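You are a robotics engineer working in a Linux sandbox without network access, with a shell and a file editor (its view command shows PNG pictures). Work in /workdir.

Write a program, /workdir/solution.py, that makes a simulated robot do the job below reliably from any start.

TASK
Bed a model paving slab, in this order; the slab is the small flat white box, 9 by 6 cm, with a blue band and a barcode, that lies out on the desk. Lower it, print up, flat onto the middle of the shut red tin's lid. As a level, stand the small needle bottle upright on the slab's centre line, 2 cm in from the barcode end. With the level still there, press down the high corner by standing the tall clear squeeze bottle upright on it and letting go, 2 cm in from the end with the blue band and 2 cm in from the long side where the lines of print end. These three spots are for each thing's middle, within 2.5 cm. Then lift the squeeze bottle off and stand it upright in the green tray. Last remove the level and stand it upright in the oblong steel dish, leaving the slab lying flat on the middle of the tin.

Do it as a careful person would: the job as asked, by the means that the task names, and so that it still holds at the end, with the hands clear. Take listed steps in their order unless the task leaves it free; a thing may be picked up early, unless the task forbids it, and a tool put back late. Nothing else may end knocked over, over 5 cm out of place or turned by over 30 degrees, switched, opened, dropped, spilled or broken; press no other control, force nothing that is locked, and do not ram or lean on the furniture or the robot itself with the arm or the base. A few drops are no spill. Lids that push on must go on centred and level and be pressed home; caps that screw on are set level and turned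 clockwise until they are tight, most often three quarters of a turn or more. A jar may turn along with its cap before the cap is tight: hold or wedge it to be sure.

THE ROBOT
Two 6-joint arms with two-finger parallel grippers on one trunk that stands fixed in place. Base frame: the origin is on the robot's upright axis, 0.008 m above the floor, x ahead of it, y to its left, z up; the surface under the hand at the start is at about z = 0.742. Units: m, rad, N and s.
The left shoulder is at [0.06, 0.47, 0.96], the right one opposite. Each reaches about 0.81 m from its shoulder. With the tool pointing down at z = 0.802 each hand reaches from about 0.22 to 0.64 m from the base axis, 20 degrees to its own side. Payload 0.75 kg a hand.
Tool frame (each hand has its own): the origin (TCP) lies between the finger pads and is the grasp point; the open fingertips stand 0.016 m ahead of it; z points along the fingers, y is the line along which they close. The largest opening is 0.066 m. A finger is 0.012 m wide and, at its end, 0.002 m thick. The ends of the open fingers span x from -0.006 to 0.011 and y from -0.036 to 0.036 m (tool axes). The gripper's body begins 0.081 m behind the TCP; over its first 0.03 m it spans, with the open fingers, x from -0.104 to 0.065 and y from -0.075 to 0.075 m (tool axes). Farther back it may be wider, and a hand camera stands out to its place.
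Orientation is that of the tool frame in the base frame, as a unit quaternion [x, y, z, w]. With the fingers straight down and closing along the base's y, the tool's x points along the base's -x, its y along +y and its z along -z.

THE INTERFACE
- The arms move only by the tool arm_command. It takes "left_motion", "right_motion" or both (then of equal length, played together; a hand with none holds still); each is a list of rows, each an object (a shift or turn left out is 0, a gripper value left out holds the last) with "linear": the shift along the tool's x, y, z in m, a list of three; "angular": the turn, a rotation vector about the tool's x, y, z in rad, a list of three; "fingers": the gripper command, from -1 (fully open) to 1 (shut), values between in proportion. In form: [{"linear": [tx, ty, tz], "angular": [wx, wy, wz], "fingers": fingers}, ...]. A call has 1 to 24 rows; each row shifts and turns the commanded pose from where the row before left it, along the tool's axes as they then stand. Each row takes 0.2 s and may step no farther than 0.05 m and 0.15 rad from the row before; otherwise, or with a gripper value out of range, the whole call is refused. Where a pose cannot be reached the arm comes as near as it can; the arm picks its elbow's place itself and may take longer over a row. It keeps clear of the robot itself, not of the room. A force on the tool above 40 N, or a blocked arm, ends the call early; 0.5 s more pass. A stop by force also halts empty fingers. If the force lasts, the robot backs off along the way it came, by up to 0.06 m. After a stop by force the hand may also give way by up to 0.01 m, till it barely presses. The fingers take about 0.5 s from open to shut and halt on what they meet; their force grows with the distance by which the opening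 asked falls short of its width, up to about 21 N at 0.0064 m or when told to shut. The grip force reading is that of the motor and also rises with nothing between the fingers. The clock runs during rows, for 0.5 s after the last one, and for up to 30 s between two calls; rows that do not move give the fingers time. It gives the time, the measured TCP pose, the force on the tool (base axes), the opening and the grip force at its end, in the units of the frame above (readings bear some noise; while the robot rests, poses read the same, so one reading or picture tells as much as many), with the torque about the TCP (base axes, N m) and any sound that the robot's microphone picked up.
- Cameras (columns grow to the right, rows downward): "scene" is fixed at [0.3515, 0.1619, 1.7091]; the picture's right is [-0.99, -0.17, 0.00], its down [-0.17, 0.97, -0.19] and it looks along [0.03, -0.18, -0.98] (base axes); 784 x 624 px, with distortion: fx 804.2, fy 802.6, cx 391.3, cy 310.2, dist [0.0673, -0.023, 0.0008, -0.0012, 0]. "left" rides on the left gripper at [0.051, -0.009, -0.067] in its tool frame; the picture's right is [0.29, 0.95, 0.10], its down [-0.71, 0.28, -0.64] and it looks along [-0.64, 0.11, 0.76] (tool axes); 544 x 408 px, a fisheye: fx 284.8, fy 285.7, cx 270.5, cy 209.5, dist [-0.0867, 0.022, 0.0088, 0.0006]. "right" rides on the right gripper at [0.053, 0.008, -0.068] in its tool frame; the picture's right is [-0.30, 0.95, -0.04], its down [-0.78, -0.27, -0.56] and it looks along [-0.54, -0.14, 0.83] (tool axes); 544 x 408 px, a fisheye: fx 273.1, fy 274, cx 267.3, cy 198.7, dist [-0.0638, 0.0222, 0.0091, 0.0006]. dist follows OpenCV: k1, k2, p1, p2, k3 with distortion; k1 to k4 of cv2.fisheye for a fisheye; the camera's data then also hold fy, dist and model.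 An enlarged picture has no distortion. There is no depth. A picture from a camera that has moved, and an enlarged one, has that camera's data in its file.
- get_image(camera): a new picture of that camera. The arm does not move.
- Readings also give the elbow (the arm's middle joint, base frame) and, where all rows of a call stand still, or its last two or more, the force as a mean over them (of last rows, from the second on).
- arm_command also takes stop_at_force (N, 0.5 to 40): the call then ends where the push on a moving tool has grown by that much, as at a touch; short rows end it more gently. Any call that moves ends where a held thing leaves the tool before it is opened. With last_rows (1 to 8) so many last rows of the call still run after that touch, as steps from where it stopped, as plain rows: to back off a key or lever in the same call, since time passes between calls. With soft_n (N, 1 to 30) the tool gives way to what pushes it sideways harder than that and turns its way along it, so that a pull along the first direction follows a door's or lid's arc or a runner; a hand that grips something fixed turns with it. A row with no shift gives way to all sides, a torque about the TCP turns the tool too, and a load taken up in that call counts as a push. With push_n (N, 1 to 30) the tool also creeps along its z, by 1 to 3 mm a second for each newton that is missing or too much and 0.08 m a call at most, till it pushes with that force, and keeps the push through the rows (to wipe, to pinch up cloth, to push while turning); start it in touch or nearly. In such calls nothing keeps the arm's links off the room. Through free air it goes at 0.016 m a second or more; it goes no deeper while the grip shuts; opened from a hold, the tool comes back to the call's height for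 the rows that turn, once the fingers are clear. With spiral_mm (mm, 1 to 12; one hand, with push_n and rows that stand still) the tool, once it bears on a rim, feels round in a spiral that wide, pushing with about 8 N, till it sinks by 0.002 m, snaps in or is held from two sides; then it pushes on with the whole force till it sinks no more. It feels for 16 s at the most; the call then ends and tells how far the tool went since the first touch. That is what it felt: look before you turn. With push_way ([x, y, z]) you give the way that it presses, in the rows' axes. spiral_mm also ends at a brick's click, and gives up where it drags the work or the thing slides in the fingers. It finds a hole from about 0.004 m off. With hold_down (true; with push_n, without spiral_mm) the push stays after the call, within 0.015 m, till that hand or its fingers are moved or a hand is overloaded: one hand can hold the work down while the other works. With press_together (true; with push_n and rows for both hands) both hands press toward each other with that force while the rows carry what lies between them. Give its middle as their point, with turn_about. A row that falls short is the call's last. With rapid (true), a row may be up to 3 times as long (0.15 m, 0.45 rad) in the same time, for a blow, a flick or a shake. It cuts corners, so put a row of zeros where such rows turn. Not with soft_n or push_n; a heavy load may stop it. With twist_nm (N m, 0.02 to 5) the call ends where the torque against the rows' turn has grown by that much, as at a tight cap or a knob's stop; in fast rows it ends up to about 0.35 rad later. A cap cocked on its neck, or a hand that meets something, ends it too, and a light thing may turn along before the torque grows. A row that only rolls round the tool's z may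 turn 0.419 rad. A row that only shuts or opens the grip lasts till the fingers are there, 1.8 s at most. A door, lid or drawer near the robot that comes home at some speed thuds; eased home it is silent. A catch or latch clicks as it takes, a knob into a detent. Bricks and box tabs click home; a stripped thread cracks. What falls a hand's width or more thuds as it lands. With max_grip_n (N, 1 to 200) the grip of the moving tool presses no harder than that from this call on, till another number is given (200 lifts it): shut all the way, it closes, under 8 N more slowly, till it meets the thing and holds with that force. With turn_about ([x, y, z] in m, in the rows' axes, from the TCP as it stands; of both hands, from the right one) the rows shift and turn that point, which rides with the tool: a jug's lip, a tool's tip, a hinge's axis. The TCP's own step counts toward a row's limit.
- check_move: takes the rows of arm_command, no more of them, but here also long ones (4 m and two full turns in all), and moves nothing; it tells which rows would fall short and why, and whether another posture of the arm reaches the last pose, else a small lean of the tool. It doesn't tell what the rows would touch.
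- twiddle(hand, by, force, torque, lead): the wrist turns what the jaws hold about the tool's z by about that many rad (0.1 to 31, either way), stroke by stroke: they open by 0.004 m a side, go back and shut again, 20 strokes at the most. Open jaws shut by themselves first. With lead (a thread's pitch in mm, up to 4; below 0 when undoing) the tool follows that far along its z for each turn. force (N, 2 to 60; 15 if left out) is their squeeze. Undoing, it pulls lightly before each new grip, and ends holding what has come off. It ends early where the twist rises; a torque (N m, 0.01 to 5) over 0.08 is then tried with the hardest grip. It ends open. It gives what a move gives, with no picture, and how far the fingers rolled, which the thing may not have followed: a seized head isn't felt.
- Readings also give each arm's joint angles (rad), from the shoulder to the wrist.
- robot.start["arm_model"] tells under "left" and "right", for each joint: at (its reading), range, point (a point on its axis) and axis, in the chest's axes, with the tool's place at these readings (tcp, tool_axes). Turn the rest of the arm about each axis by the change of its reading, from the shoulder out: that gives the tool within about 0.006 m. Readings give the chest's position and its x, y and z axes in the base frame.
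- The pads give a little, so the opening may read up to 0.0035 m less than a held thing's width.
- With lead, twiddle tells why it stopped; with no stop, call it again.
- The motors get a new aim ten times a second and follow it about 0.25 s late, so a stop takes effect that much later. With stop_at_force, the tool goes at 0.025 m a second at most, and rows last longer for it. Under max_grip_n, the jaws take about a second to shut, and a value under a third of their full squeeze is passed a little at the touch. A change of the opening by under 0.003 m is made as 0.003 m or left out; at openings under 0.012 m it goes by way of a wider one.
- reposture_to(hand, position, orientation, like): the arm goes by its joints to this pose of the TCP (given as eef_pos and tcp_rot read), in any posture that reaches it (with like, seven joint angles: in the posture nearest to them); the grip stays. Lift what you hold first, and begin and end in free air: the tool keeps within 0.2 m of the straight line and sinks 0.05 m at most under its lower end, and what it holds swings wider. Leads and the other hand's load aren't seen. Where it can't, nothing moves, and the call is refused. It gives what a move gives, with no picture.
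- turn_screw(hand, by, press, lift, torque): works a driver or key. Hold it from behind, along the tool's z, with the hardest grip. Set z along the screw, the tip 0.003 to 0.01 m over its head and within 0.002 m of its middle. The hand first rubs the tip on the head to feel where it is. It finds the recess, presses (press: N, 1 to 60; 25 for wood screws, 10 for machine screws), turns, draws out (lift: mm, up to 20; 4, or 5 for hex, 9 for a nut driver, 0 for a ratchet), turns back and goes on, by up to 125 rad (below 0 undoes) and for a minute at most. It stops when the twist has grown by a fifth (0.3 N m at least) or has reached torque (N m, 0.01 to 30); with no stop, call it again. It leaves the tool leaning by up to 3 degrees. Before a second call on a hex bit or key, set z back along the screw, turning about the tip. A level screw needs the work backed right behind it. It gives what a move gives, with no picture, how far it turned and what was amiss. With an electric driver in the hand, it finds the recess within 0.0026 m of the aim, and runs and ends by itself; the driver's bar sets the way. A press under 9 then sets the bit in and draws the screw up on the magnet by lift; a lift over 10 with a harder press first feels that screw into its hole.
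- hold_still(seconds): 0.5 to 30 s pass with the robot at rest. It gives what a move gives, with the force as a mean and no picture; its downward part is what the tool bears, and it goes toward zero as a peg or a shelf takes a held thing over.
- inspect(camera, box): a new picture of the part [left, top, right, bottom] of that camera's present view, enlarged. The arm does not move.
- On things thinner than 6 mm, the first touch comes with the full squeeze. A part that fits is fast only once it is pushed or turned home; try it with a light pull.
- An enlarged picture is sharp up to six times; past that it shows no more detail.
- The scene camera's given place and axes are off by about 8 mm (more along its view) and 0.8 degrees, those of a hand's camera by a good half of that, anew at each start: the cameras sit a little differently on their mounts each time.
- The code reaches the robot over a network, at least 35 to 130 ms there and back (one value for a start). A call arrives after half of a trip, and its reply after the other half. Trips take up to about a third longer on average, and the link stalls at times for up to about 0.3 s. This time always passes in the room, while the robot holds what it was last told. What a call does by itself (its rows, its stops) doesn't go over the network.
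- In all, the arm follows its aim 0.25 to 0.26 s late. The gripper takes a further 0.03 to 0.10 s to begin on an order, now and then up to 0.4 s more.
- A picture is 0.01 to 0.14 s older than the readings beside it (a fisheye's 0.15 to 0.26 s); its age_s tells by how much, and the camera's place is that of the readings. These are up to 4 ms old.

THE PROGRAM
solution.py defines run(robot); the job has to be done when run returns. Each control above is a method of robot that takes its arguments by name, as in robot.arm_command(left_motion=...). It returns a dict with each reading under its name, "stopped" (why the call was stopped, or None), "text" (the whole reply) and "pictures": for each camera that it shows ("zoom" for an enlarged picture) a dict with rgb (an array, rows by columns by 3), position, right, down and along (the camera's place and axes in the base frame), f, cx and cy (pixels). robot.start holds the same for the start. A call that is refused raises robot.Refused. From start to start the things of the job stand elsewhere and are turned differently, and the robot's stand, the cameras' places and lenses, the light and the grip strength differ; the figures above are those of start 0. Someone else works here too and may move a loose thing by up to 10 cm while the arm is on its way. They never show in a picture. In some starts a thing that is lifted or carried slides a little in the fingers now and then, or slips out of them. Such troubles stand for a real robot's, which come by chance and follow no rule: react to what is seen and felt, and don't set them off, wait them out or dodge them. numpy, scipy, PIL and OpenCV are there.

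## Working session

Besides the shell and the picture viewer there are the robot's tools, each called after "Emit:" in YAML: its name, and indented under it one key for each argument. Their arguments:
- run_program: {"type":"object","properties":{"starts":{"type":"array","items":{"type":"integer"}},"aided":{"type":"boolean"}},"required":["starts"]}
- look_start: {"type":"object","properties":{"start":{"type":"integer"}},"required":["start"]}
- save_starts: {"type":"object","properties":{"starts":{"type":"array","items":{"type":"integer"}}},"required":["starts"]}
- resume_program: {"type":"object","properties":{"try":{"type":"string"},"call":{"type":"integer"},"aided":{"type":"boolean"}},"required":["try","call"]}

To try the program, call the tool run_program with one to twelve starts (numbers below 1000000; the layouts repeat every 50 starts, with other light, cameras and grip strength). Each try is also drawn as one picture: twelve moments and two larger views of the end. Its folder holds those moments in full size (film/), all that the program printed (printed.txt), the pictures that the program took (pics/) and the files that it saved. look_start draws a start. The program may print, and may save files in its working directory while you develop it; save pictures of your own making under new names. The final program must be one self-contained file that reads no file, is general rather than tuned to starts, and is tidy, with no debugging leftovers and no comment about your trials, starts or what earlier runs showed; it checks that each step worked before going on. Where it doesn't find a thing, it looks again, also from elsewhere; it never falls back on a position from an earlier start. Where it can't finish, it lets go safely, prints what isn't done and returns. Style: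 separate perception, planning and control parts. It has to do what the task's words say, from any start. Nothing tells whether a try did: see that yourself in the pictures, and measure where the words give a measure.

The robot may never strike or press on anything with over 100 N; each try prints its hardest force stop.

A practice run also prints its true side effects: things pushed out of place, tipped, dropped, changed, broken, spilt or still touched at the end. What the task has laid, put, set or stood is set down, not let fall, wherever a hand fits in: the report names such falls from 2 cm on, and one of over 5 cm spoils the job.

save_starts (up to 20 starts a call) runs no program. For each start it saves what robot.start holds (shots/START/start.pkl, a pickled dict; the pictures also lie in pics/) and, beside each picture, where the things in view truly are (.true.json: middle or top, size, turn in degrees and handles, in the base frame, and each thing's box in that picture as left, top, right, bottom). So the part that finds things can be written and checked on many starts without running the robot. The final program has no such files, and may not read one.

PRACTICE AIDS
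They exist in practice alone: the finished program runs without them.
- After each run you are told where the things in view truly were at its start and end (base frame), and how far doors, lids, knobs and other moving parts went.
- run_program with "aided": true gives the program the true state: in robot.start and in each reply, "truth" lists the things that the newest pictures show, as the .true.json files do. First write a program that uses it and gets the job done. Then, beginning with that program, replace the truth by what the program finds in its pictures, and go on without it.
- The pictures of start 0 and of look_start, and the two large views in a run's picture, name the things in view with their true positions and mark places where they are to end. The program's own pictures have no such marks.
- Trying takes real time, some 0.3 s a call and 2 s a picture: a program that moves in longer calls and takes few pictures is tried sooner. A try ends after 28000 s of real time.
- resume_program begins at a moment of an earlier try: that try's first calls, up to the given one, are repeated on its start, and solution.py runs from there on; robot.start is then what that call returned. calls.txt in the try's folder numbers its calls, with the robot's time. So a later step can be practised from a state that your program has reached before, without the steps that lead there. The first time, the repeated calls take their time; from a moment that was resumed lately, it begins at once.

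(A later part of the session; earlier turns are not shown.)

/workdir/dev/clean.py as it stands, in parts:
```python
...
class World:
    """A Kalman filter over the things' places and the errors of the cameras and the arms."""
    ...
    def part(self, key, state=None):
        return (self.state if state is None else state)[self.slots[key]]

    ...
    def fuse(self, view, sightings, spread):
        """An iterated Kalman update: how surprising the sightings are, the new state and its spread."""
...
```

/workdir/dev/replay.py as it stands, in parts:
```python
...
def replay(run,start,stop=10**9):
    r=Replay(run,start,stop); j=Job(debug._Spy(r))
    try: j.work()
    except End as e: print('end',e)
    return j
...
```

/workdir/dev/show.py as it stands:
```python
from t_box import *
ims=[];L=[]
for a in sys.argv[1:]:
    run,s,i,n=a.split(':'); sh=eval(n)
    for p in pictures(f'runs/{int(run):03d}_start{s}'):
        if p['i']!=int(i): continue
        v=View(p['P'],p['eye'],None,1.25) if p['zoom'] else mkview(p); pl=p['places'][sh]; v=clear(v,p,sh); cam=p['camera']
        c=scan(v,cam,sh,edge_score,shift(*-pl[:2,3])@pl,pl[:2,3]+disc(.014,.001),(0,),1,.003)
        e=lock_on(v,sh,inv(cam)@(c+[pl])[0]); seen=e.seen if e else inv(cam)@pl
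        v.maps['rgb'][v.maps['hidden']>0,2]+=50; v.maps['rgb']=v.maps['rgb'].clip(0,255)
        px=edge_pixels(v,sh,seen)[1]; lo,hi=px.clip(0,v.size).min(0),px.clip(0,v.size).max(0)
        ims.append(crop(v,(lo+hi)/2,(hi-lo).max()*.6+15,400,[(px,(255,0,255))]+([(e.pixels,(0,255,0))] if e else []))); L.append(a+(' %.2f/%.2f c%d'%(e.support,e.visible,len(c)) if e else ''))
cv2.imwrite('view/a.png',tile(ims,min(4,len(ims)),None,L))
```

Emit:
run_program:
  starts: [16,22,23,24,25,26,27,28,29,30]
  aided: true

```text
start 16: the program ran to its end; ended at 364 s after 172 calls; force stops 0; side effects: none; picture: runs/016_start16/film.png
truly, at the start (base frame, m): boxed charge port middle [0.306, -0.064, 0.759], turned 92.0 degrees; red battery tin middle [0.309, 0.098, 0.769], turned 9.0 degrees; needle bottle middle [0.287, -0.289, 0.775], turned 90.0 degrees; squeeze bottle middle [0.401, 0.146, 0.794], turned 109.0 degrees; green ready tray top [0.547, 0.233, 0.753], turned 86.0 degrees; steel parts dish top [0.314, -0.181, 0.752], turned 97.0 degrees; nozzle cap middle [0.401, 0.146, 0.847], turned 109.0 degrees; battery tin lid middle [0.31, 0.096, 0.788], turned to -0.0 degrees (shut 0.0, open 100.0); needle cap middle [0.293, -0.264, 0.81], turned 90.0 degrees; steel parts dish middle [0.314, -0.181, 0.757], turned 97.0 degrees; black desk speaker middle [0.532, 0.063, 0.784], turned 93.0 degrees; large box lid middle [0.6, -0.309, 0.827], turned to 103.9 degrees (shut 0.0, open 104.0); black flex cable middle [0.544, -0.111, 0.767], turned 102.0 degrees; small parts bag middle [0.547, -0.11, 0.765], its own corners [[0.569, -0.151, 0.765], [0.573, -0.071, 0.765], [0.525, -0.069, 0.765], [0.521, -0.149, 0.765]], 100% lying open; green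 ready tray middle [0.547, 0.233, 0.761], turned 86.0 degrees; small box lid middle [0.601, -0.403, 0.827], turned to 103.9 degrees (shut 0.0, open 104.0)
truly, at the end (base frame, m): boxed charge port middle [0.312, 0.095, 0.797], turned 92.0 degrees; red battery tin middle [0.31, 0.098, 0.769], turned 9.0 degrees; needle bottle middle [0.303, -0.157, 0.777], turned -55.0 degrees; squeeze bottle middle [0.548, 0.231, 0.796], turned 64.0 degrees; green ready tray top [0.547, 0.233, 0.753], turned 86.0 degrees; steel parts dish top [0.314, -0.181, 0.752], turned 97.0 degrees; needle cap middle [0.313, -0.181, 0.812], turned -55.0 degrees; battery tin lid middle [0.31, 0.096, 0.788], turned to -0.0 degrees (shut 0.0, open 100.0); steel parts dish middle [0.314, -0.181, 0.757], turned 97.0 degrees
truly, parts that move: battery tin lid turns from 0 (shut) to 100 (open) degrees: -0 at the start, -0 to -0 on the way, -0 at the end; large box lid turns from 0 (shut) to 104 (open) degrees: 103.9 at the start, 103.9 to 103.9 on the way, 103.9 at the end; small box lid turns from 0 (shut) to 104 (open) degrees: 103.9 at the start, 103.9 to 103.9 on the way, 103.9 at the end
Done.
calls 173 clock 363.4 cpu 35

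start 22: the program ran to its end; ended at 351 s after 171 calls; force stops 0; side effects: none; picture: runs/016_start22/film.png
truly, at the start (base frame, m): boxed charge port middle [0.707, 0.494, 0.766], turned 144.0 degrees; red battery tin middle [0.47, 0.563, 0.776], turned 94.0 degrees; needle bottle middle [0.76, 0.352, 0.782], turned 117.0 degrees; squeeze bottle middle [0.309, 0.627, 0.801], turned -63.0 degrees; green ready tray top [0.54, 0.833, 0.76], turned 144.0 degrees; steel parts dish top [0.649, 0.379, 0.759], turned 123.0 degrees; nozzle cap middle [0.309, 0.627, 0.854], turned -63.0 degrees; battery tin lid middle [0.473, 0.563, 0.795], turned to -0.0 degrees (shut 0.0, open 100.0); steel parts dish middle [0.649, 0.379, 0.764], turned 123.0 degrees; needle cap middle [0.755, 0.376, 0.817], turned 117.0 degrees
truly, at the end (base frame, m): boxed charge port middle [0.472, 0.565, 0.804], turned 144.0 degrees; needle bottle middle [0.658, 0.4, 0.783], turned -95.0 degrees; squeeze bottle middle [0.541, 0.835, 0.803], turned -63.0 degrees; steel parts dish top [0.649, 0.379, 0.759], turned 123.0 degrees
truly, parts that move: battery tin lid turns from 0 (shut) to 100 (open) degrees: -0 at the start, -0 to -0 on the way, -0 at the end; large box lid turns from 0 (shut) to 104 (open) degrees: 103.9 at the start, 103.9 to 103.9 on the way, 103.9 at the end; small box lid turns from 0 (shut) to 104 (open) degrees: 103.9 at the start, 103.9 to 103.9 on the way, 103.9 at the end
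Done.
calls 172 clock 350.2 cpu 29

start 23: the program ran to its end; ended at 444 s after 228 calls; force stops 0; side effects: none; picture: runs/016_start23/film.png
truly, at the start (base frame, m): boxed charge port middle [0.508, -0.107, 0.752], turned 91.0 degrees; red battery tin middle [0.459, 0.121, 0.762], turned 107.0 degrees; needle bottle middle [0.469, -0.209, 0.768], turned 86.0 degrees; squeeze bottle middle [0.389, 0.269, 0.787], turned -18.0 degrees; green ready tray top [0.611, 0.256, 0.745], turned 81.0 degrees; steel parts dish top [0.389, -0.14, 0.745], turned 105.0 degrees; nozzle cap middle [0.389, 0.269, 0.839], turned -18.0 degrees; battery tin lid middle [0.461, 0.121, 0.781], turned to -0.0 degrees (shut 0.0, open 100.0); needle cap middle [0.477, -0.185, 0.803], turned 86.0 degrees; steel parts dish middle [0.389, -0.14, 0.75], turned 105.0 degrees; black desk speaker middle [0.629, 0.1, 0.777], turned 43.0 degrees; green ready tray middle [0.611, 0.256, 0.754], turned 81.0 degrees; black flex cable middle [0.613, -0.075, 0.759], turned 102.0 degrees; small parts bag middle [0.617, -0.073, 0.758], its own corners [[0.639, -0.115, 0.758], [0.643, -0.035, 0.758], [0.595, -0.032, 0.758], [0.591, -0.112, 0.758]], 100% lying open; large box lid middle [0.669, -0.272, 0.819], turned to 103.9 degrees (shut 0.0, open 104.0)
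truly, at the end (base frame, m): boxed charge port middle [0.461, 0.119, 0.789], turned 91.0 degrees; red battery tin middle [0.46, 0.121, 0.762], turned 107.0 degrees; needle bottle middle [0.401, -0.163, 0.769], turned 134.0 degrees; squeeze bottle middle [0.613, 0.256, 0.789], turned -36.0 degrees; steel parts dish top [0.389, -0.14, 0.745], turned 105.0 degrees
truly, parts that move: battery tin lid turns from 0 (shut) to 100 (open) degrees: -0 at the start, -0 to -0 on the way, -0 at the end; large box lid turns from 0 (shut) to 104 (open) degrees: 103.9 at the start, 103.9 to 103.9 on the way, 103.9 at the end; small box lid turns from 0 (shut) to 104 (open) degrees: 103.9 at the start, 103.9 to 103.9 on the way, 103.9 at the end
Done.
calls 229 clock 443.7 cpu 42

start 24: the program ran to its end; ended at 431 s after 218 calls; force stops 0; side effects: none; picture: runs/016_start24/film.png
truly, at the start (base frame, m): boxed charge port middle [0.435, -0.016, 0.765], turned 95.0 degrees; red battery tin middle [0.375, 0.152, 0.775], turned 51.0 degrees; needle bottle middle [0.401, -0.168, 0.781], turned 88.0 degrees; squeeze bottle middle [0.376, 0.343, 0.8], turned -172.0 degrees; green ready tray top [0.57, 0.257, 0.759], turned 86.0 degrees; steel parts dish top [0.31, -0.145, 0.758], turned 103.0 degrees; needle cap middle [0.408, -0.144, 0.816], turned 88.0 degrees; steel parts dish middle [0.31, -0.145, 0.763], turned 103.0 degrees; nozzle cap middle [0.376, 0.343, 0.852], turned -172.0 degrees; battery tin lid middle [0.377, 0.15, 0.794], turned to -0.0 degrees (shut 0.0, open 100.0); black flex cable middle [0.546, -0.095, 0.773], turned 99.0 degrees; small parts bag middle [0.549, -0.093, 0.771], its own corners [[0.568, -0.136, 0.771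], [0.578, -0.057, 0.771], [0.53, -0.051, 0.771], [0.52, -0.13, 0.771]], 100% lying open; tablet screen middle [0.596, -0.116, 0.769], turned 87.0 degrees; black desk speaker middle [0.554, 0.08, 0.791], turned 30.0 degrees; earpiece speaker middle [0.606, -0.128, 0.773], turned 65.0 degrees; tablet housing middle [0.6, -0.118, 0.761], turned 87.0 degrees
truly, at the end (base frame, m): boxed charge port middle [0.374, 0.149, 0.803], turned 95.0 degrees; red battery tin middle [0.375, 0.152, 0.775], turned 51.0 degrees; needle bottle middle [0.335, -0.153, 0.782], turned 179.0 degrees; squeeze bottle middle [0.571, 0.256, 0.802], turned -173.0 degrees; green ready tray top [0.57, 0.257, 0.759], turned 86.0 degrees; steel parts dish top [0.31, -0.145, 0.758], turned 103.0 degrees; needle cap middle [0.31, -0.147, 0.817], turned 179.0 degrees; steel parts dish middle [0.31, -0.145, 0.763], turned 103.0 degrees; battery tin lid middle [0.377, 0.15, 0.794], turned to -0.0 degrees (shut 0.0, open 100.0)
truly, parts that move: battery tin lid turns from 0 (shut) to 100 (open) degrees: -0 at the start, -0 to -0 on the way, -0 at the end; large box lid turns from 0 (shut) to 104 (open) degrees: 103.9 at the start, 103.9 to 103.9 on the way, 103.9 at the end
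Trouble: the fingers don't get down beside the slab.
Done.
calls 219 clock 430.7 cpu 43

start 25: the program ran to its end; ended at 341 s after 166 calls; force stops 0; side effects: none; picture: runs/016_start25/film.png
truly, at the start (base frame, m): boxed charge port middle [0.486, -0.012, 0.763], turned 105.0 degrees; red battery tin middle [0.328, 0.129, 0.773], turned 80.0 degrees; needle bottle middle [0.514, -0.14, 0.779], turned 104.0 degrees; squeeze bottle middle [0.399, 0.265, 0.798], turned -83.0 degrees; green ready tray top [0.608, 0.343, 0.757], turned 92.0 degrees; steel parts dish top [0.406, -0.086, 0.756], turned 109.0 degrees; steel parts dish middle [0.406, -0.086, 0.761], turned 109.0 degrees; needle cap middle [0.514, -0.115, 0.814], turned 104.0 degrees; battery tin lid middle [0.331, 0.128, 0.792], turned to -0.0 degrees (shut 0.0, open 100.0); nozzle cap middle [0.399, 0.265, 0.85], turned -83.0 degrees; black flex cable middle [0.629, -0.007, 0.771], turned 107.0 degrees; small parts bag middle [0.632, -0.006, 0.77], its own corners [[0.657, -0.045, 0.77], [0.656, 0.034, 0.77], [0.608, 0.034, 0.77], [0.609, -0.046, 0.77]], 100% lying open; large box lid middle [0.699, -0.2, 0.83], turned to 103.9 degrees (shut 0.0, open 104.0); tablet screen middle [0.682, -0.022, 0.767], turned 95.0 degrees; earpiece speaker middle [0.693, -0.032, 0.772], turned 73.0 degrees; tablet housing middle [0.687, -0.023, 0.76], turned 95.0 degrees
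truly, at the end (base frame, m): boxed charge port middle [0.326, 0.128, 0.801], turned 113.0 degrees; red battery tin middle [0.328, 0.129, 0.773], turned 80.0 degrees; needle bottle middle [0.427, -0.106, 0.78], turned 147.0 degrees; squeeze bottle middle [0.608, 0.343, 0.8], turned -79.0 degrees; green ready tray top [0.608, 0.343, 0.757], turned 92.0 degrees; steel parts dish top [0.406, -0.086, 0.756], turned 109.0 degrees; battery tin lid middle [0.331, 0.128, 0.792], turned to -0.0 degrees (shut 0.0, open 100.0)
truly, parts that move: battery tin lid turns from 0 (shut) to 100 (open) degrees: -0 at the start, -0 to -0 on the way, -0 at the end; large box lid turns from 0 (shut) to 104 (open) degrees: 103.9 at the start, 103.9 to 103.9 on the way, 103.9 at the end; small box lid turns from 0 (shut) to 104 (open) degrees: 103.9 at the start, 103.9 to 103.9 on the way, 103.9 at the end
Done.
calls 167 clock 340.9 cpu 36

start 26: the program ran to its end; ended at 370 s after 176 calls; force stops 0; side effects: none; picture: runs/016_start26/film.png
truly, at the start (base frame, m): boxed charge port middle [0.346, -0.029, 0.763], turned 74.0 degrees; red battery tin middle [0.509, 0.012, 0.773], turned -44.0 degrees; needle bottle middle [0.417, -0.243, 0.779], turned 78.0 degrees; squeeze bottle middle [0.392, 0.197, 0.798], turned -68.0 degrees; green ready tray top [0.669, 0.249, 0.757], turned 90.0 degrees; steel parts dish top [0.398, -0.129, 0.756], turned 81.0 degrees; nozzle cap middle [0.392, 0.197, 0.85], turned -68.0 degrees; needle cap middle [0.428, -0.22, 0.814], turned 78.0 degrees; steel parts dish middle [0.398, -0.129, 0.761], turned 81.0 degrees; battery tin lid middle [0.508, 0.01, 0.792], turned to -0.0 degrees (shut 0.0, open 100.0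); black flex cable middle [0.634, -0.097, 0.771], turned 98.0 degrees; small parts bag middle [0.638, -0.096, 0.77], its own corners [[0.656, -0.139, 0.77], [0.667, -0.06, 0.77], [0.62, -0.053, 0.769], [0.609, -0.133, 0.769]], 100% lying open; black desk speaker middle [0.65, 0.08, 0.79], turned 119.0 degrees; large box lid middle [0.674, -0.299, 0.831], turned to 103.9 degrees (shut 0.0, open 104.0); tablet screen middle [0.684, -0.12, 0.767], turned 86.0 degrees; earpiece speaker middle [0.694, -0.131, 0.771], turned 64.0 degrees
truly, at the end (base frame, m): boxed charge port middle [0.514, 0.009, 0.801], turned 74.0 degrees; red battery tin middle [0.509, 0.012, 0.773], turned -44.0 degrees; needle bottle middle [0.383, -0.107, 0.78], turned -38.0 degrees; squeeze bottle middle [0.669, 0.247, 0.8], turned 8.0 degrees; green ready tray top [0.669, 0.249, 0.757], turned 90.0 degrees; steel parts dish top [0.398, -0.129, 0.756], turned 81.0 degrees
truly, parts that move: battery tin lid turns from 0 (shut) to 100 (open) degrees: -0 at the start, -0 to -0 on the way, -0 at the end; large box lid turns from 0 (shut) to 104 (open) degrees: 103.9 at the start, 103.9 to 103.9 on the way, 103.9 at the end; small box lid turns from 0 (shut) to 104 (open) degrees: 103.9 at the start, 103.9 to 103.9 on the way, 103.9 at the end
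Done.
calls 177 clock 369.0 cpu 36

start 27: the program ran to its end; ended at 538 s after 257 calls; force stops 0; side effects: none; picture: runs/016_start27/film.png
truly, at the start (base frame, m): boxed charge port middle [0.429, -0.04, 0.763], turned 115.0 degrees; red battery tin middle [0.475, 0.119, 0.773], turned 103.0 degrees; needle bottle middle [0.505, -0.196, 0.779], turned 101.0 degrees; squeeze bottle middle [0.399, 0.192, 0.798], turned -109.0 degrees; green ready tray top [0.59, 0.27, 0.757], turned 95.0 degrees; steel parts dish top [0.401, -0.165, 0.757], turned 112.0 degrees; nozzle cap middle [0.399, 0.192, 0.851], turned -109.0 degrees; steel parts dish middle [0.401, -0.165, 0.761], turned 112.0 degrees; needle cap middle [0.506, -0.171, 0.814], turned 101.0 degrees; battery tin lid middle [0.477, 0.119, 0.792], turned to -0.0 degrees (shut 0.0, open 100.0); black flex cable middle [0.631, -0.072, 0.772], turned 108.0 degrees; small parts bag middle [0.635, -0.07, 0.771], its own corners [[0.66, -0.109, 0.77], [0.657, -0.029, 0.77], [0.609, -0.031, 0.77], [0.612, -0.111, 0.77]], 100% lying open; black desk speaker middle [0.621, 0.106, 0.788], turned 101.0 degrees; tablet screen middle [0.685, -0.085, 0.768], turned 96.0 degrees; green ready tray middle [0.59, 0.27, 0.765], turned 95.0 degrees; earpiece speaker middle [0.696, -0.095, 0.772], turned 74.0 degrees
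truly, at the end (base frame, m): boxed charge port middle [0.478, 0.114, 0.801], turned 115.0 degrees; red battery tin middle [0.475, 0.118, 0.773], turned 103.0 degrees; needle bottle middle [0.406, -0.188, 0.781], turned 118.0 degrees; squeeze bottle middle [0.589, 0.269, 0.8], turned -46.0 degrees; steel parts dish top [0.401, -0.165, 0.757], turned 112.0 degrees
truly, parts that move: battery tin lid turns from 0 (shut) to 100 (open) degrees: -0 at the start, -0 to -0 on the way, -0 at the end; large box lid turns from 0 (shut) to 104 (open) degrees: 103.9 at the start, 103.9 to 103.9 on the way, 103.9 at the end; small box lid turns from 0 (shut) to 104 (open) degrees: 103.9 at the start, 103.9 to 103.9 on the way, 103.9 at the end
Done.
calls 258 clock 537.2 cpu 53

start 28: the program ran to its end; ended at 452 s after 228 calls; force stops 0; side effects: none; picture: runs/016_start28/film.png
truly, at the start (base frame, m): boxed charge port middle [0.49, -0.038, 0.762], turned 104.0 degrees; red battery tin middle [0.409, 0.191, 0.772], turned 176.0 degrees; needle bottle middle [0.524, -0.147, 0.778], turned 95.0 degrees; squeeze bottle middle [0.324, 0.297, 0.797], turned 105.0 degrees; green ready tray top [0.625, 0.292, 0.756], turned 106.0 degrees; steel parts dish top [0.404, -0.112, 0.755], turned 83.0 degrees; nozzle cap middle [0.324, 0.297, 0.849], turned 105.0 degrees; steel parts dish middle [0.404, -0.112, 0.76], turned 83.0 degrees; battery tin lid middle [0.409, 0.193, 0.791], turned to -0.0 degrees (shut 0.0, open 100.0); needle cap middle [0.528, -0.122, 0.813], turned 95.0 degrees; black flex cable middle [0.641, -0.046, 0.77], turned 107.0 degrees; small parts bag middle [0.644, -0.045, 0.769], its own corners [[0.669, -0.085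, 0.769], [0.668, -0.005, 0.769], [0.62, -0.005, 0.769], [0.621, -0.085, 0.769]], 100% lying open; black desk speaker middle [0.626, 0.13, 0.787], turned 82.0 degrees; tablet screen middle [0.694, -0.061, 0.766], turned 94.0 degrees; large box lid middle [0.71, -0.24, 0.83], turned to 103.9 degrees (shut 0.0, open 104.0); earpiece speaker middle [0.705, -0.071, 0.77], turned 73.0 degrees
truly, at the end (base frame, m): boxed charge port middle [0.409, 0.188, 0.8], turned 104.0 degrees; red battery tin middle [0.409, 0.191, 0.772], turned 176.0 degrees; needle bottle middle [0.43, -0.118, 0.779], turned -174.0 degrees; squeeze bottle middle [0.625, 0.291, 0.799], turned 118.0 degrees; steel parts dish top [0.404, -0.112, 0.755], turned 83.0 degrees
truly, parts that move: battery tin lid turns from 0 (shut) to 100 (open) degrees: -0 at the start, -0 to -0 on the way, -0 at the end; large box lid turns from 0 (shut) to 104 (open) degrees: 103.9 at the start, 103.9 to 103.9 on the way, 103.9 at the end; small box lid turns from 0 (shut) to 104 (open) degrees: 103.9 at the start, 103.9 to 103.9 on the way, 103.9 at the end
Done.
calls 229 clock 451.3 cpu 44

start 29: the program ran to its end; ended at 336 s after 165 calls; force stops 0; side effects: alcohol bottle is still touched; picture: runs/016_start29/film.png
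truly, at the start (base frame, m): boxed charge port middle [0.421, 0.034, 0.759], turned 98.0 degrees; red battery tin middle [0.495, 0.137, 0.769], turned 93.0 degrees; needle bottle middle [0.524, -0.251, 0.775], turned 84.0 degrees; squeeze bottle middle [0.361, 0.202, 0.794], turned 136.0 degrees; green ready tray top [0.616, 0.308, 0.753], turned 85.0 degrees; steel parts dish top [0.396, -0.095, 0.752], turned 89.0 degrees; nozzle cap middle [0.361, 0.202, 0.846], turned 136.0 degrees; steel parts dish middle [0.396, -0.095, 0.757], turned 89.0 degrees; battery tin lid middle [0.497, 0.137, 0.788], turned to -0.0 degrees (shut 0.0, open 100.0); needle cap middle [0.533, -0.228, 0.81], turned 84.0 degrees; black desk speaker middle [0.631, 0.149, 0.785], turned 86.0 degrees; green ready tray middle [0.616, 0.308, 0.761], turned 85.0 degrees; black flex cable middle [0.626, -0.024, 0.767], turned 104.0 degrees; small parts bag middle [0.629, -0.023, 0.766], its own corners [[0.652, -0.064, 0.766], [0.655, 0.016, 0.766], [0.607, 0.018, 0.766], [0.604, -0.062, 0.766]], 100% lying open; large box lid middle [0.686, -0.221, 0.827], turned to 103.9 degrees (shut 0.0, open 104.0); tablet screen middle [0.678, -0.042, 0.763], turned 92.0 degrees
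truly, at the end (base frame, m): boxed charge port middle [0.496, 0.136, 0.797], turned 99.0 degrees; red battery tin middle [0.495, 0.137, 0.769], turned 93.0 degrees; needle bottle middle [0.542, 0.126, 0.829], turned 158.0 degrees; squeeze bottle middle [0.472, 0.145, 0.882], turned 149.0 degrees; green ready tray top [0.616, 0.308, 0.753], turned 85.0 degrees; steel parts dish top [0.396, -0.095, 0.752], turned 89.0 degrees; nozzle cap middle [0.471, 0.146, 0.935], turned 149.0 degrees; needle cap middle [0.521, 0.14, 0.864], turned 158.0 degrees; battery tin lid middle [0.497, 0.137, 0.788], turned to -0.0 degrees (shut 0.0, open 100.0); black desk speaker middle [0.631, 0.149, 0.785], turned 86.0 degrees; green ready tray middle [0.616, 0.308, 0.761], turned 85.0 degrees; black flex cable middle [0.626, -0.024, 0.767], turned 104.0 degrees; small parts bag middle [0.629, -0.023, 0.766], its own corners [[0.652, -0.064, 0.766], [0.655, 0.016, 0.766], [0.607, 0.018, 0.766], [0.604, -0.062, 0.766]], 100% lying open; steel parts dish middle [0.396, -0.095, 0.757], turned 89.0 degrees; tablet screen middle [0.678, -0.042, 0.763], turned 92.0 degrees; white parts bag middle [0.7, -0.02, 0.766], its own corners [[0.717, -0.093, 0.766], [0.75, 0.035, 0.766], [0.684, 0.052, 0.766], [0.651, -0.076, 0.766]], 100% lying open
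truly, parts that move: battery tin lid turns from 0 (shut) to 100 (open) degrees: -0 at the start, -0 to -0 on the way, -0 at the end; large box lid turns from 0 (shut) to 104 (open) degrees: 103.9 at the start, 103.9 to 103.9 on the way, 103.9 at the end; small box lid turns from 0 (shut) to 104 (open) degrees: 103.9 at the start, 103.9 to 103.9 on the way, 103.9 at the end
Trouble: the left arm stopped (stopped in row 8 (left hand): the held thing left the tool; the commanded pose is now the measured one).
und, wanted = view.sample('edges', pixels), np.float32(doubled(normals))
                    ~~~~~~~~~~~^^^^^^^^^^^^^^^^^
  File "solution.py", line 384, in sample
    source, rows = self.maps[name], np.float32(pixels).reshape(-1, pixels.shape[-2], 2)
                                    ~~~~~~~~~~~~~~~~~~~~~~~~~~^^^^^^^^^^^^^^^^^^^^^^^^^
ValueError: cannot reshape array of size 0 into shape (0,2)

calls 166 clock 335.4 cpu 32

start 30: the program ran to its end; ended at 857 s after 365 calls; force stops 0; side effects: none; picture: runs/016_start30/film.png
truly, at the start (base frame, m): boxed charge port middle [0.45, -0.089, 0.761], turned 99.0 degrees; red battery tin middle [0.418, 0.045, 0.771], turned -51.0 degrees; needle bottle middle [0.479, -0.169, 0.777], turned 91.0 degrees; squeeze bottle middle [0.495, 0.159, 0.796], turned 18.0 degrees; green ready tray top [0.633, 0.208, 0.755], turned 81.0 degrees; steel parts dish top [0.381, -0.184, 0.755], turned 75.0 degrees; nozzle cap middle [0.495, 0.159, 0.849], turned 18.0 degrees; battery tin lid middle [0.416, 0.044, 0.79], turned to -0.0 degrees (shut 0.0, open 100.0); steel parts dish middle [0.381, -0.184, 0.759], turned 75.0 degrees; needle cap middle [0.485, -0.145, 0.812], turned 91.0 degrees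; black desk speaker middle [0.631, 0.029, 0.806], turned 116.0 degrees; black flex cable middle [0.612, -0.141, 0.769], turned 98.0 degrees; small parts bag middle [0.616, -0.14, 0.768], its own corners [[0.634, -0.183, 0.768], [0.645, -0.103, 0.768], [0.597, -0.097, 0.768], [0.587, -0.176, 0.768]], 100% lying open; green ready tray middle [0.633, 0.208, 0.763], turned 81.0 degrees; large box lid middle [0.653, -0.342, 0.829], turned to 103.9 degrees (shut 0.0, open 104.0); tablet screen middle [0.663, -0.163, 0.765], turned 86.0 degrees
truly, at the end (base frame, m): boxed charge port middle [0.422, 0.047, 0.799], turned 107.0 degrees; red battery tin middle [0.418, 0.045, 0.771], turned -51.0 degrees; needle bottle middle [0.461, 0.036, 0.831], turned 137.0 degrees; squeeze bottle middle [0.495, 0.159, 0.796], turned 18.0 degrees; green ready tray top [0.633, 0.208, 0.755], turned 81.0 degrees; steel parts dish top [0.381, -0.184, 0.755], turned 75.0 degrees
truly, parts that move: battery tin lid turns from 0 (shut) to 100 (open) degrees: -0 at the start, -0 to -0 on the way, -0 at the end; large box lid turns from 0 (shut) to 104 (open) degrees: 103.9 at the start, 103.9 to 103.9 on the way, 103.9 at the end; small box lid turns from 0 (shut) to 104 (open) degrees: 104 at the start, 104 to 104 on the way, 104 at the end; small shields drawer slides from 0 (shut) to 95 (open) mm: 0 at the start, 0 to 0 on the way, 0 at the end
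Trouble: the red tin is nowhere to be seen.
Trouble: the red tin is nowhere to be seen.
Trouble: the red tin is nowhere to be seen.
Trouble: the red tin is nowhere to be seen.
Not done: the squeeze bottle is still to go to the slab.
Not done: the squeeze bottle is still to go to the green tray.
Not done: the needle bottle is still to go to the steel dish.
calls 366 clock 856.8 cpu 79
```

```bash
cd /workdir; export OMP_NUM_THREADS=1; n=$(grep STOPPED runs/016_start29/trace.txt | awk '{print $1}'); dev/tr 16 29 $((n-4)) $((n+14)) ' go \|TAKE' | cut -c1-110; echo ...; dev/tr 16 29 160 170 ' go '| cut -c1-110; grep -A40 Traceback runs/016_start29/trace.txt | grep File | grep -v " in g$" | sed 's/.*in //' | tr '\n' ' '; echo; echo == 30; n=$(grep -m1 "missing \['red" runs/016_start30/trace.txt | awk '{print $1}'); dev/tr 16 30 $((n-8)) $((n)) ' go \|TAKE' | cut -c1-110; echo == 24;  dev/tr 16 24 0 999 | grep -B12 TROUBLE | cut -c1-110
```

```text
31 TRUE boxed charge port [0.494,0.135,0.831] yaw 98.0 tilt 1
32 held ([-0.4,0.2,0.2],[0.4,-0.4,0.1])
32 see left gre 0.76/0.49 S=9
33 TRUE boxed charge port [0.492,0.225,0.849] yaw 98.0 tilt 1
34 held ([0.9,-0.1,6.4],[-0.2,0.2,0.1])
34 see left red 0.96/0.32 gre 0.95/0.53 S=3
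35 TRUE boxed charge port [0.497,0.18,0.797] yaw 99.0 tilt 0
35 STOPPED stopped in row 8 (left hand): the held thing left the tool; the commanded pose is now the measured 
35 TROUBLE the left arm stopped (stopped in row 8 (left hand): the held thing left the tool; the commanded pos
35 FREE_HANDS red[-4,-6] gre[-4,-5] ste[-4,-5] squ[-4,-4] nee[-4,-6]
36 fingers (0,) 0.0135 [496.4,140.7,121.4]
37 fingers (0.046,3) 0.0462 [496.3,140.7,121.4]
40 fingers (0.066,) 0.066 [481.3,138.8,249.7]
43 see scene red 0.80/1.00 gre 0.95/1.00 ste 1.00/1.00 S=2
44 see scene squ 0.96/1.00 S=0
45 see scene nee 0.88/1.00 S=-0
46 see scene sla 0.95/1.00 S=-0
46 ADOPT slab [493.7,174.6,38.0] yaw 99
46 survey missing [] desk 0.7514 red[-4,-5] gre[-3,-5] ste[-4,-5] squ[-4,-4] nee[-4,-6] sla[-3,-5]
46 PLAN slab left cost 1.8 ('lean 0',[0.0,3.5,19.0],'from',[493.7,174.6,38.0],'to',[491.0,131.7,38.0])
46 PICK red[-4,-5] gre[-3,-5] ste[-4,-5] squ[-4,-4] nee[-4,-6] sla[-3,-5]
49 see left red 1.00/0.66 gre 0.90/0.28 ste 0.96/0.32 sla 1.00/1.00 S=12
...
162 TRUE nozzle cap [0.365,0.205,0.846] yaw 135.0 tilt 0
162 fingers (0,) 0.036 [364.6,199.2,46.7]
163 TRUE nozzle cap [0.367,0.207,0.872] yaw 135.0 tilt 0
163 PUT red[-4,-4] gre[-3,-5] ste[-4,-4] sla[-3,-4] nee[-3,-5]
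164 TRUE nozzle cap [0.471,0.146,0.935] yaw 149.0 tilt 0
165 Traceback (most recent call last):
run run work take put bring sight_support look hand_view sight 
== 30
79 see left tip 0.96/1.00 tip 1.00/1.00 S=4
79 see left sla 0.88/0.94 S=3
79 see left red 0.94/0.82 S=1
81 see scene gre 1.00/0.93 ste 0.97/1.00 sla 0.71/1.00 S=22
82 see scene squ 0.93/1.00 sla? 1.00/0.27 S=1
83 see scene sla! 0.98/1.00 nee 0.65/1.00 S=-0
86 survey missing ['red tin'] desk 0.7532 gre[-4,2] ste[-6,1] squ[-5,2] sla[-4,3] nee[-5,2]
== 24
20 go l err [-1.2,-1.5,0.7] q [-3,2,-6,0,3,-6] z 122.6
21 see left red 0.95/0.74 sla 0.98/1.00 ste 1.00/0.37 S=1
22 fingers (0.066,) 0.066 [386.4,-21.8,121.3]
23 go l err [-0.7,0.9,-2.1] q [0,9,-11,-4,14,8] z 72.8
23 reach miss [-1.3,-0.9,1.8] [10.5,-6.5,6.1] at [402.3,-18.8,72.8]
24 see left sla 0.98/1.00 ste 1.00/0.32 nee 0.91/0.48 S=2
25 go l err [0.1,-2.7,2.4] q [-1,8,-25,-6,16,8] z 41.7
26 go l err [0.1,-2.6,0.4] q [-1,8,-17,-3,5,5] z 39.6
26 reach miss [-0.0,2.6,-0.5] [-4.2,-0.7,2.3] at [416.5,-20.6,39.6]
27 see left sla 0.95/1.00 ste? 1.00/0.24 S=-1
28 TRUE boxed charge port [0.439,-0.018,0.765] yaw 95.0 tilt 0
28 go l err [-0.5,-6.0,11.7] q [-7,-11,-15,3,10,4] z 30.3
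28 TROUBLE the fingers don't get down beside the slab
```

```bash
cd /workdir; export OMP_NUM_THREADS=1; dev/tr 16 30 86 125 ' go \|TAKE' | cut -c1-110 | head -12;  python dev/show.py 16:30:81:TIN 16:30:84:TIN 16:29:43:TIN
```

```text
86 survey missing ['red tin'] desk 0.7532 gre[-4,2] ste[-6,1] squ[-5,2] sla[-4,3] nee[-5,2]
87 see scene gre 1.00/0.93 ste 0.96/1.00 sla 1.00/1.00 S=2
90 survey missing ['red tin'] desk 0.7532 gre[-4,2] ste[-6,1] squ[-5,2] sla[-4,3] nee[-5,2]
93 see left gre 0.88/0.53 sla! 0.94/0.92 S=12
97 see right gre 0.84/0.59 ste 1.00/0.63 sla? 0.97/0.50 S=8
99 see right gre 0.88/0.75 ste 0.99/1.00 sla! 0.91/0.92 S=1
103 see left gre 0.96/0.70 ste 0.80/0.33 sla! 0.96/0.76 S=25
105 see left sla 0.85/0.92 S=14
109 see right ste 1.00/0.54 sla! 0.94/0.89 S=1
111 see right ste 1.00/1.00 S=2
115 see left gre 1.00/0.80 sla? 0.83/0.67 S=5
117 see left gre! 0.88/0.99 S=1Traceback (most recent call last):
  File "/workdir/dev/show.py", line 7, in <module>
    v=View(p['P'],p['eye'],None,1.25) if p['zoom'] else mkview(p); pl=p['places'][sh]; v=clear(v,p,sh); cam=p['camera']
                                                                      ~~~~~~~~~~~^^^^
KeyError: <clean.Box object at 0x7fc921d416d0>
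```

View /workdir/view/a.png

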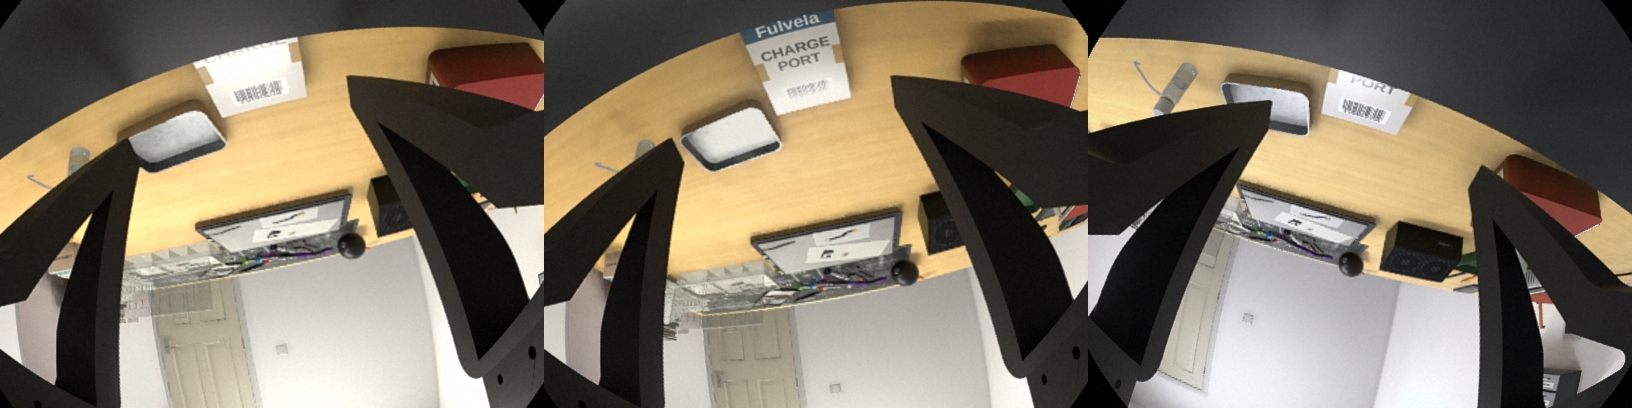

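```bash
cd /workdir; export OMP_NUM_THREADS=1; dev/tr 16 30 0 81 | grep -E "see.*(red|\?|!)|survey" | cut -c1-100 | tail -22;  python dev/show.py 16:30:81:TIN 16:30:81:SLAB 16:30:79:TIN 16:29:43:TIN && echo ok
```

```text
12 see right red 0.96/0.92 S=2
14 see right red 0.95/0.97 S=0
16 see scene red 0.95/1.00 gre 1.00/0.93 sla 0.89/1.00 ste 0.96/1.00 S=2
18 survey missing [] desk 0.7507 red[-3,1] gre[0,0] sla[-3,0] ste[-4,0] squ[-2,1] nee[-4,0]
21 see right red 0.93/0.78 sla 0.98/1.00 ste 0.97/1.00 S=6
24 see right red 0.96/0.36 sla 0.96/1.00 ste 0.98/0.80 nee 0.92/0.48 S=8
32 see right red 0.97/0.43 S=1
38 see right red 0.81/0.42 gre 0.88/0.33 S=12
41 see right red 0.85/0.82 gre 0.97/0.43 ste 1.00/0.57 sla 0.98/1.00 S=6
44 see scene red 0.96/0.96 gre 1.00/0.93 ste 0.96/1.00 sla 1.00/1.00 S=3
46 survey missing [] desk 0.7522 red[-6,1] gre[-3,0] ste[-7,1] squ[-4,2] nee[-7,0] sla[-4,2]
49 see right red 0.85/0.36 gre 1.00/0.28 nee 0.81/1.00 sla 0.90/0.43 S=0
52 see right red 0.81/0.28 gre 1.00/0.37 nee 0.78/1.00 S=2
54 see right gre? 0.75/0.32 nee 0.76/1.00 S=1
60 see right red 1.00/0.36 sla 0.88/0.49 S=-2
64 see right red 1.00/0.34 sla 0.95/0.61 S=1
67 see right red 0.89/0.49 gre 0.91/0.45 sla 0.96/0.72 nee 0.68/1.00 S=4
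72 see scene red 0.95/0.96 gre 1.00/0.93 ste 0.96/1.00 sla 1.00/1.00 S=4
74 survey missing [] desk 0.7535 red[-6,0] gre[-4,0] ste[-6,1] squ[-4,1] sla[-4,2] nee[-5,1]
77 see left sla! 0.92/0.95 S=-1
77 see left red! 0.98/0.86 S=4
79 see left red 0.94/0.82 S=1
ok
```

View /workdir/view/a.png

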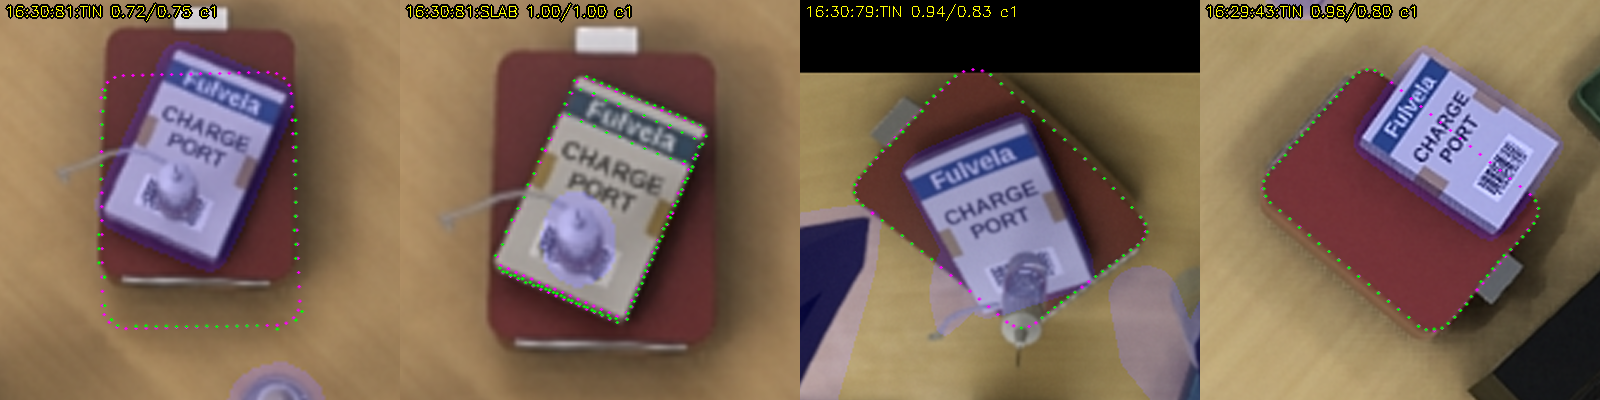

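```bash
cd /workdir; export OMP_NUM_THREADS=1; dev/tr 16 30 75 79 | grep "see"; python dev/show.py 16:30:77:TRAY 16:30:77:TIN 16:30:77:SLAB 2>&1 | tail -1; cp view/a.png view/b.png
```

```text
77 see left tip 1.00/1.00 tip 0.96/1.00 S=4
77 see left sla! 0.92/0.95 S=-1
77 see left red! 0.98/0.86 S=4
79 see left tip 0.96/1.00 tip 1.00/1.00 S=4
79 see left sla 0.88/0.94 S=3
79 see left red 0.94/0.82 S=1
```

View /workdir/view/b.png

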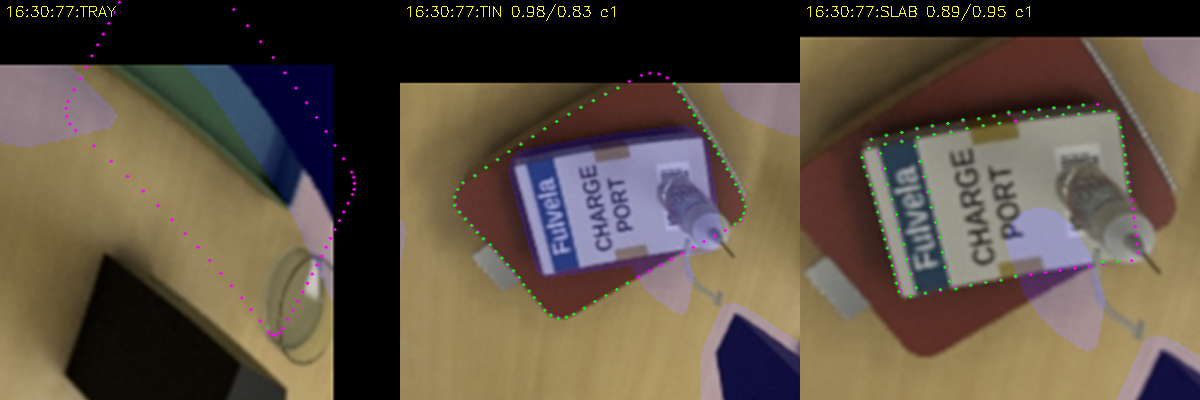

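```bash
cd /workdir; export OMP_NUM_THREADS=1; cat > /tmp/t.py <<'E'
import sys; sys.path.insert(0,'/workdir/dev')
from replay import *
ab=World.absorb
def absorb(w,v,ss):
    if v.eye=='left' and ss:
        S,st,sp=w.fuse(v,ss,w.spread); w.state,w.spread=st,sp
        print([getattr(s.shape,'name','tip') for s in ss],'%.0f'%S,*[np.int32(1e3*w.part(('left',k))) for k in ('joints','stand','lens','drift')]); return {s.shape for s in ss}
    return ab(w,v,ss)
World.absorb=absorb
j=replay(16,30,79)
print(*[np.int32(1e3*j.world.part(('right',k))) for k in ('joints','stand','lens','drift')])
E
python /tmp/t.py
```

```text
['tip', 'tip'] 4 [0 0 0 0 0 0] [0 0 0 0 0 0] [-5  1 -3  3  0  0] [0 0 0 0 0 0]
['slab'] 35 [-17   0   0  20 -40 151] [ 0 -1  0  0  0 -1] [-5  1 -3  3  0  3] [0 0 0 0 0 2]
['red tin'] 3 [-21   0   0  27 -45 148] [ 0  0  0  0  0 -1] [-5  1 -3  2  0  3] [0 0 0 0 0 2]
['steel dish'] 3 [-24   0   0  35 -48 141] [-1  0  0  0  0 -2] [-5  1 -3  1  0  2] [ 0  0  0 -1  0  2]
['tip', 'tip'] 3 [-25   0   0  37 -49 139] [-1  0  0  0  0 -2] [-5  1 -3  4  0  3] [ 0  0  0 -1  0  2]
['slab'] 2 [-26   0   0  42 -44 138] [-1 -1  0  0  0 -2] [-5  1 -3  3 -2  3] [ 0  0  0 -1 -1  2]
['red tin'] 1 [-27   0   0  44 -44 137] [-1 -1  0  0  0 -2] [-5  1 -3  3 -2  3] [ 0  0  0 -1 -1  2]
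['steel dish'] 2 [-28   0   0  47 -46 135] [-2  0  0  0  0 -2] [-5  1 -3  4 -3  3] [ 0  0  0 -1 -2  2]
end (80, 'arm_command')
[ -3   0   0   8  36 -17] [1 0 0 0 0 0] [ 4 -2  0  0  2 -1] [ 0  0  0  1 -1  1]
```

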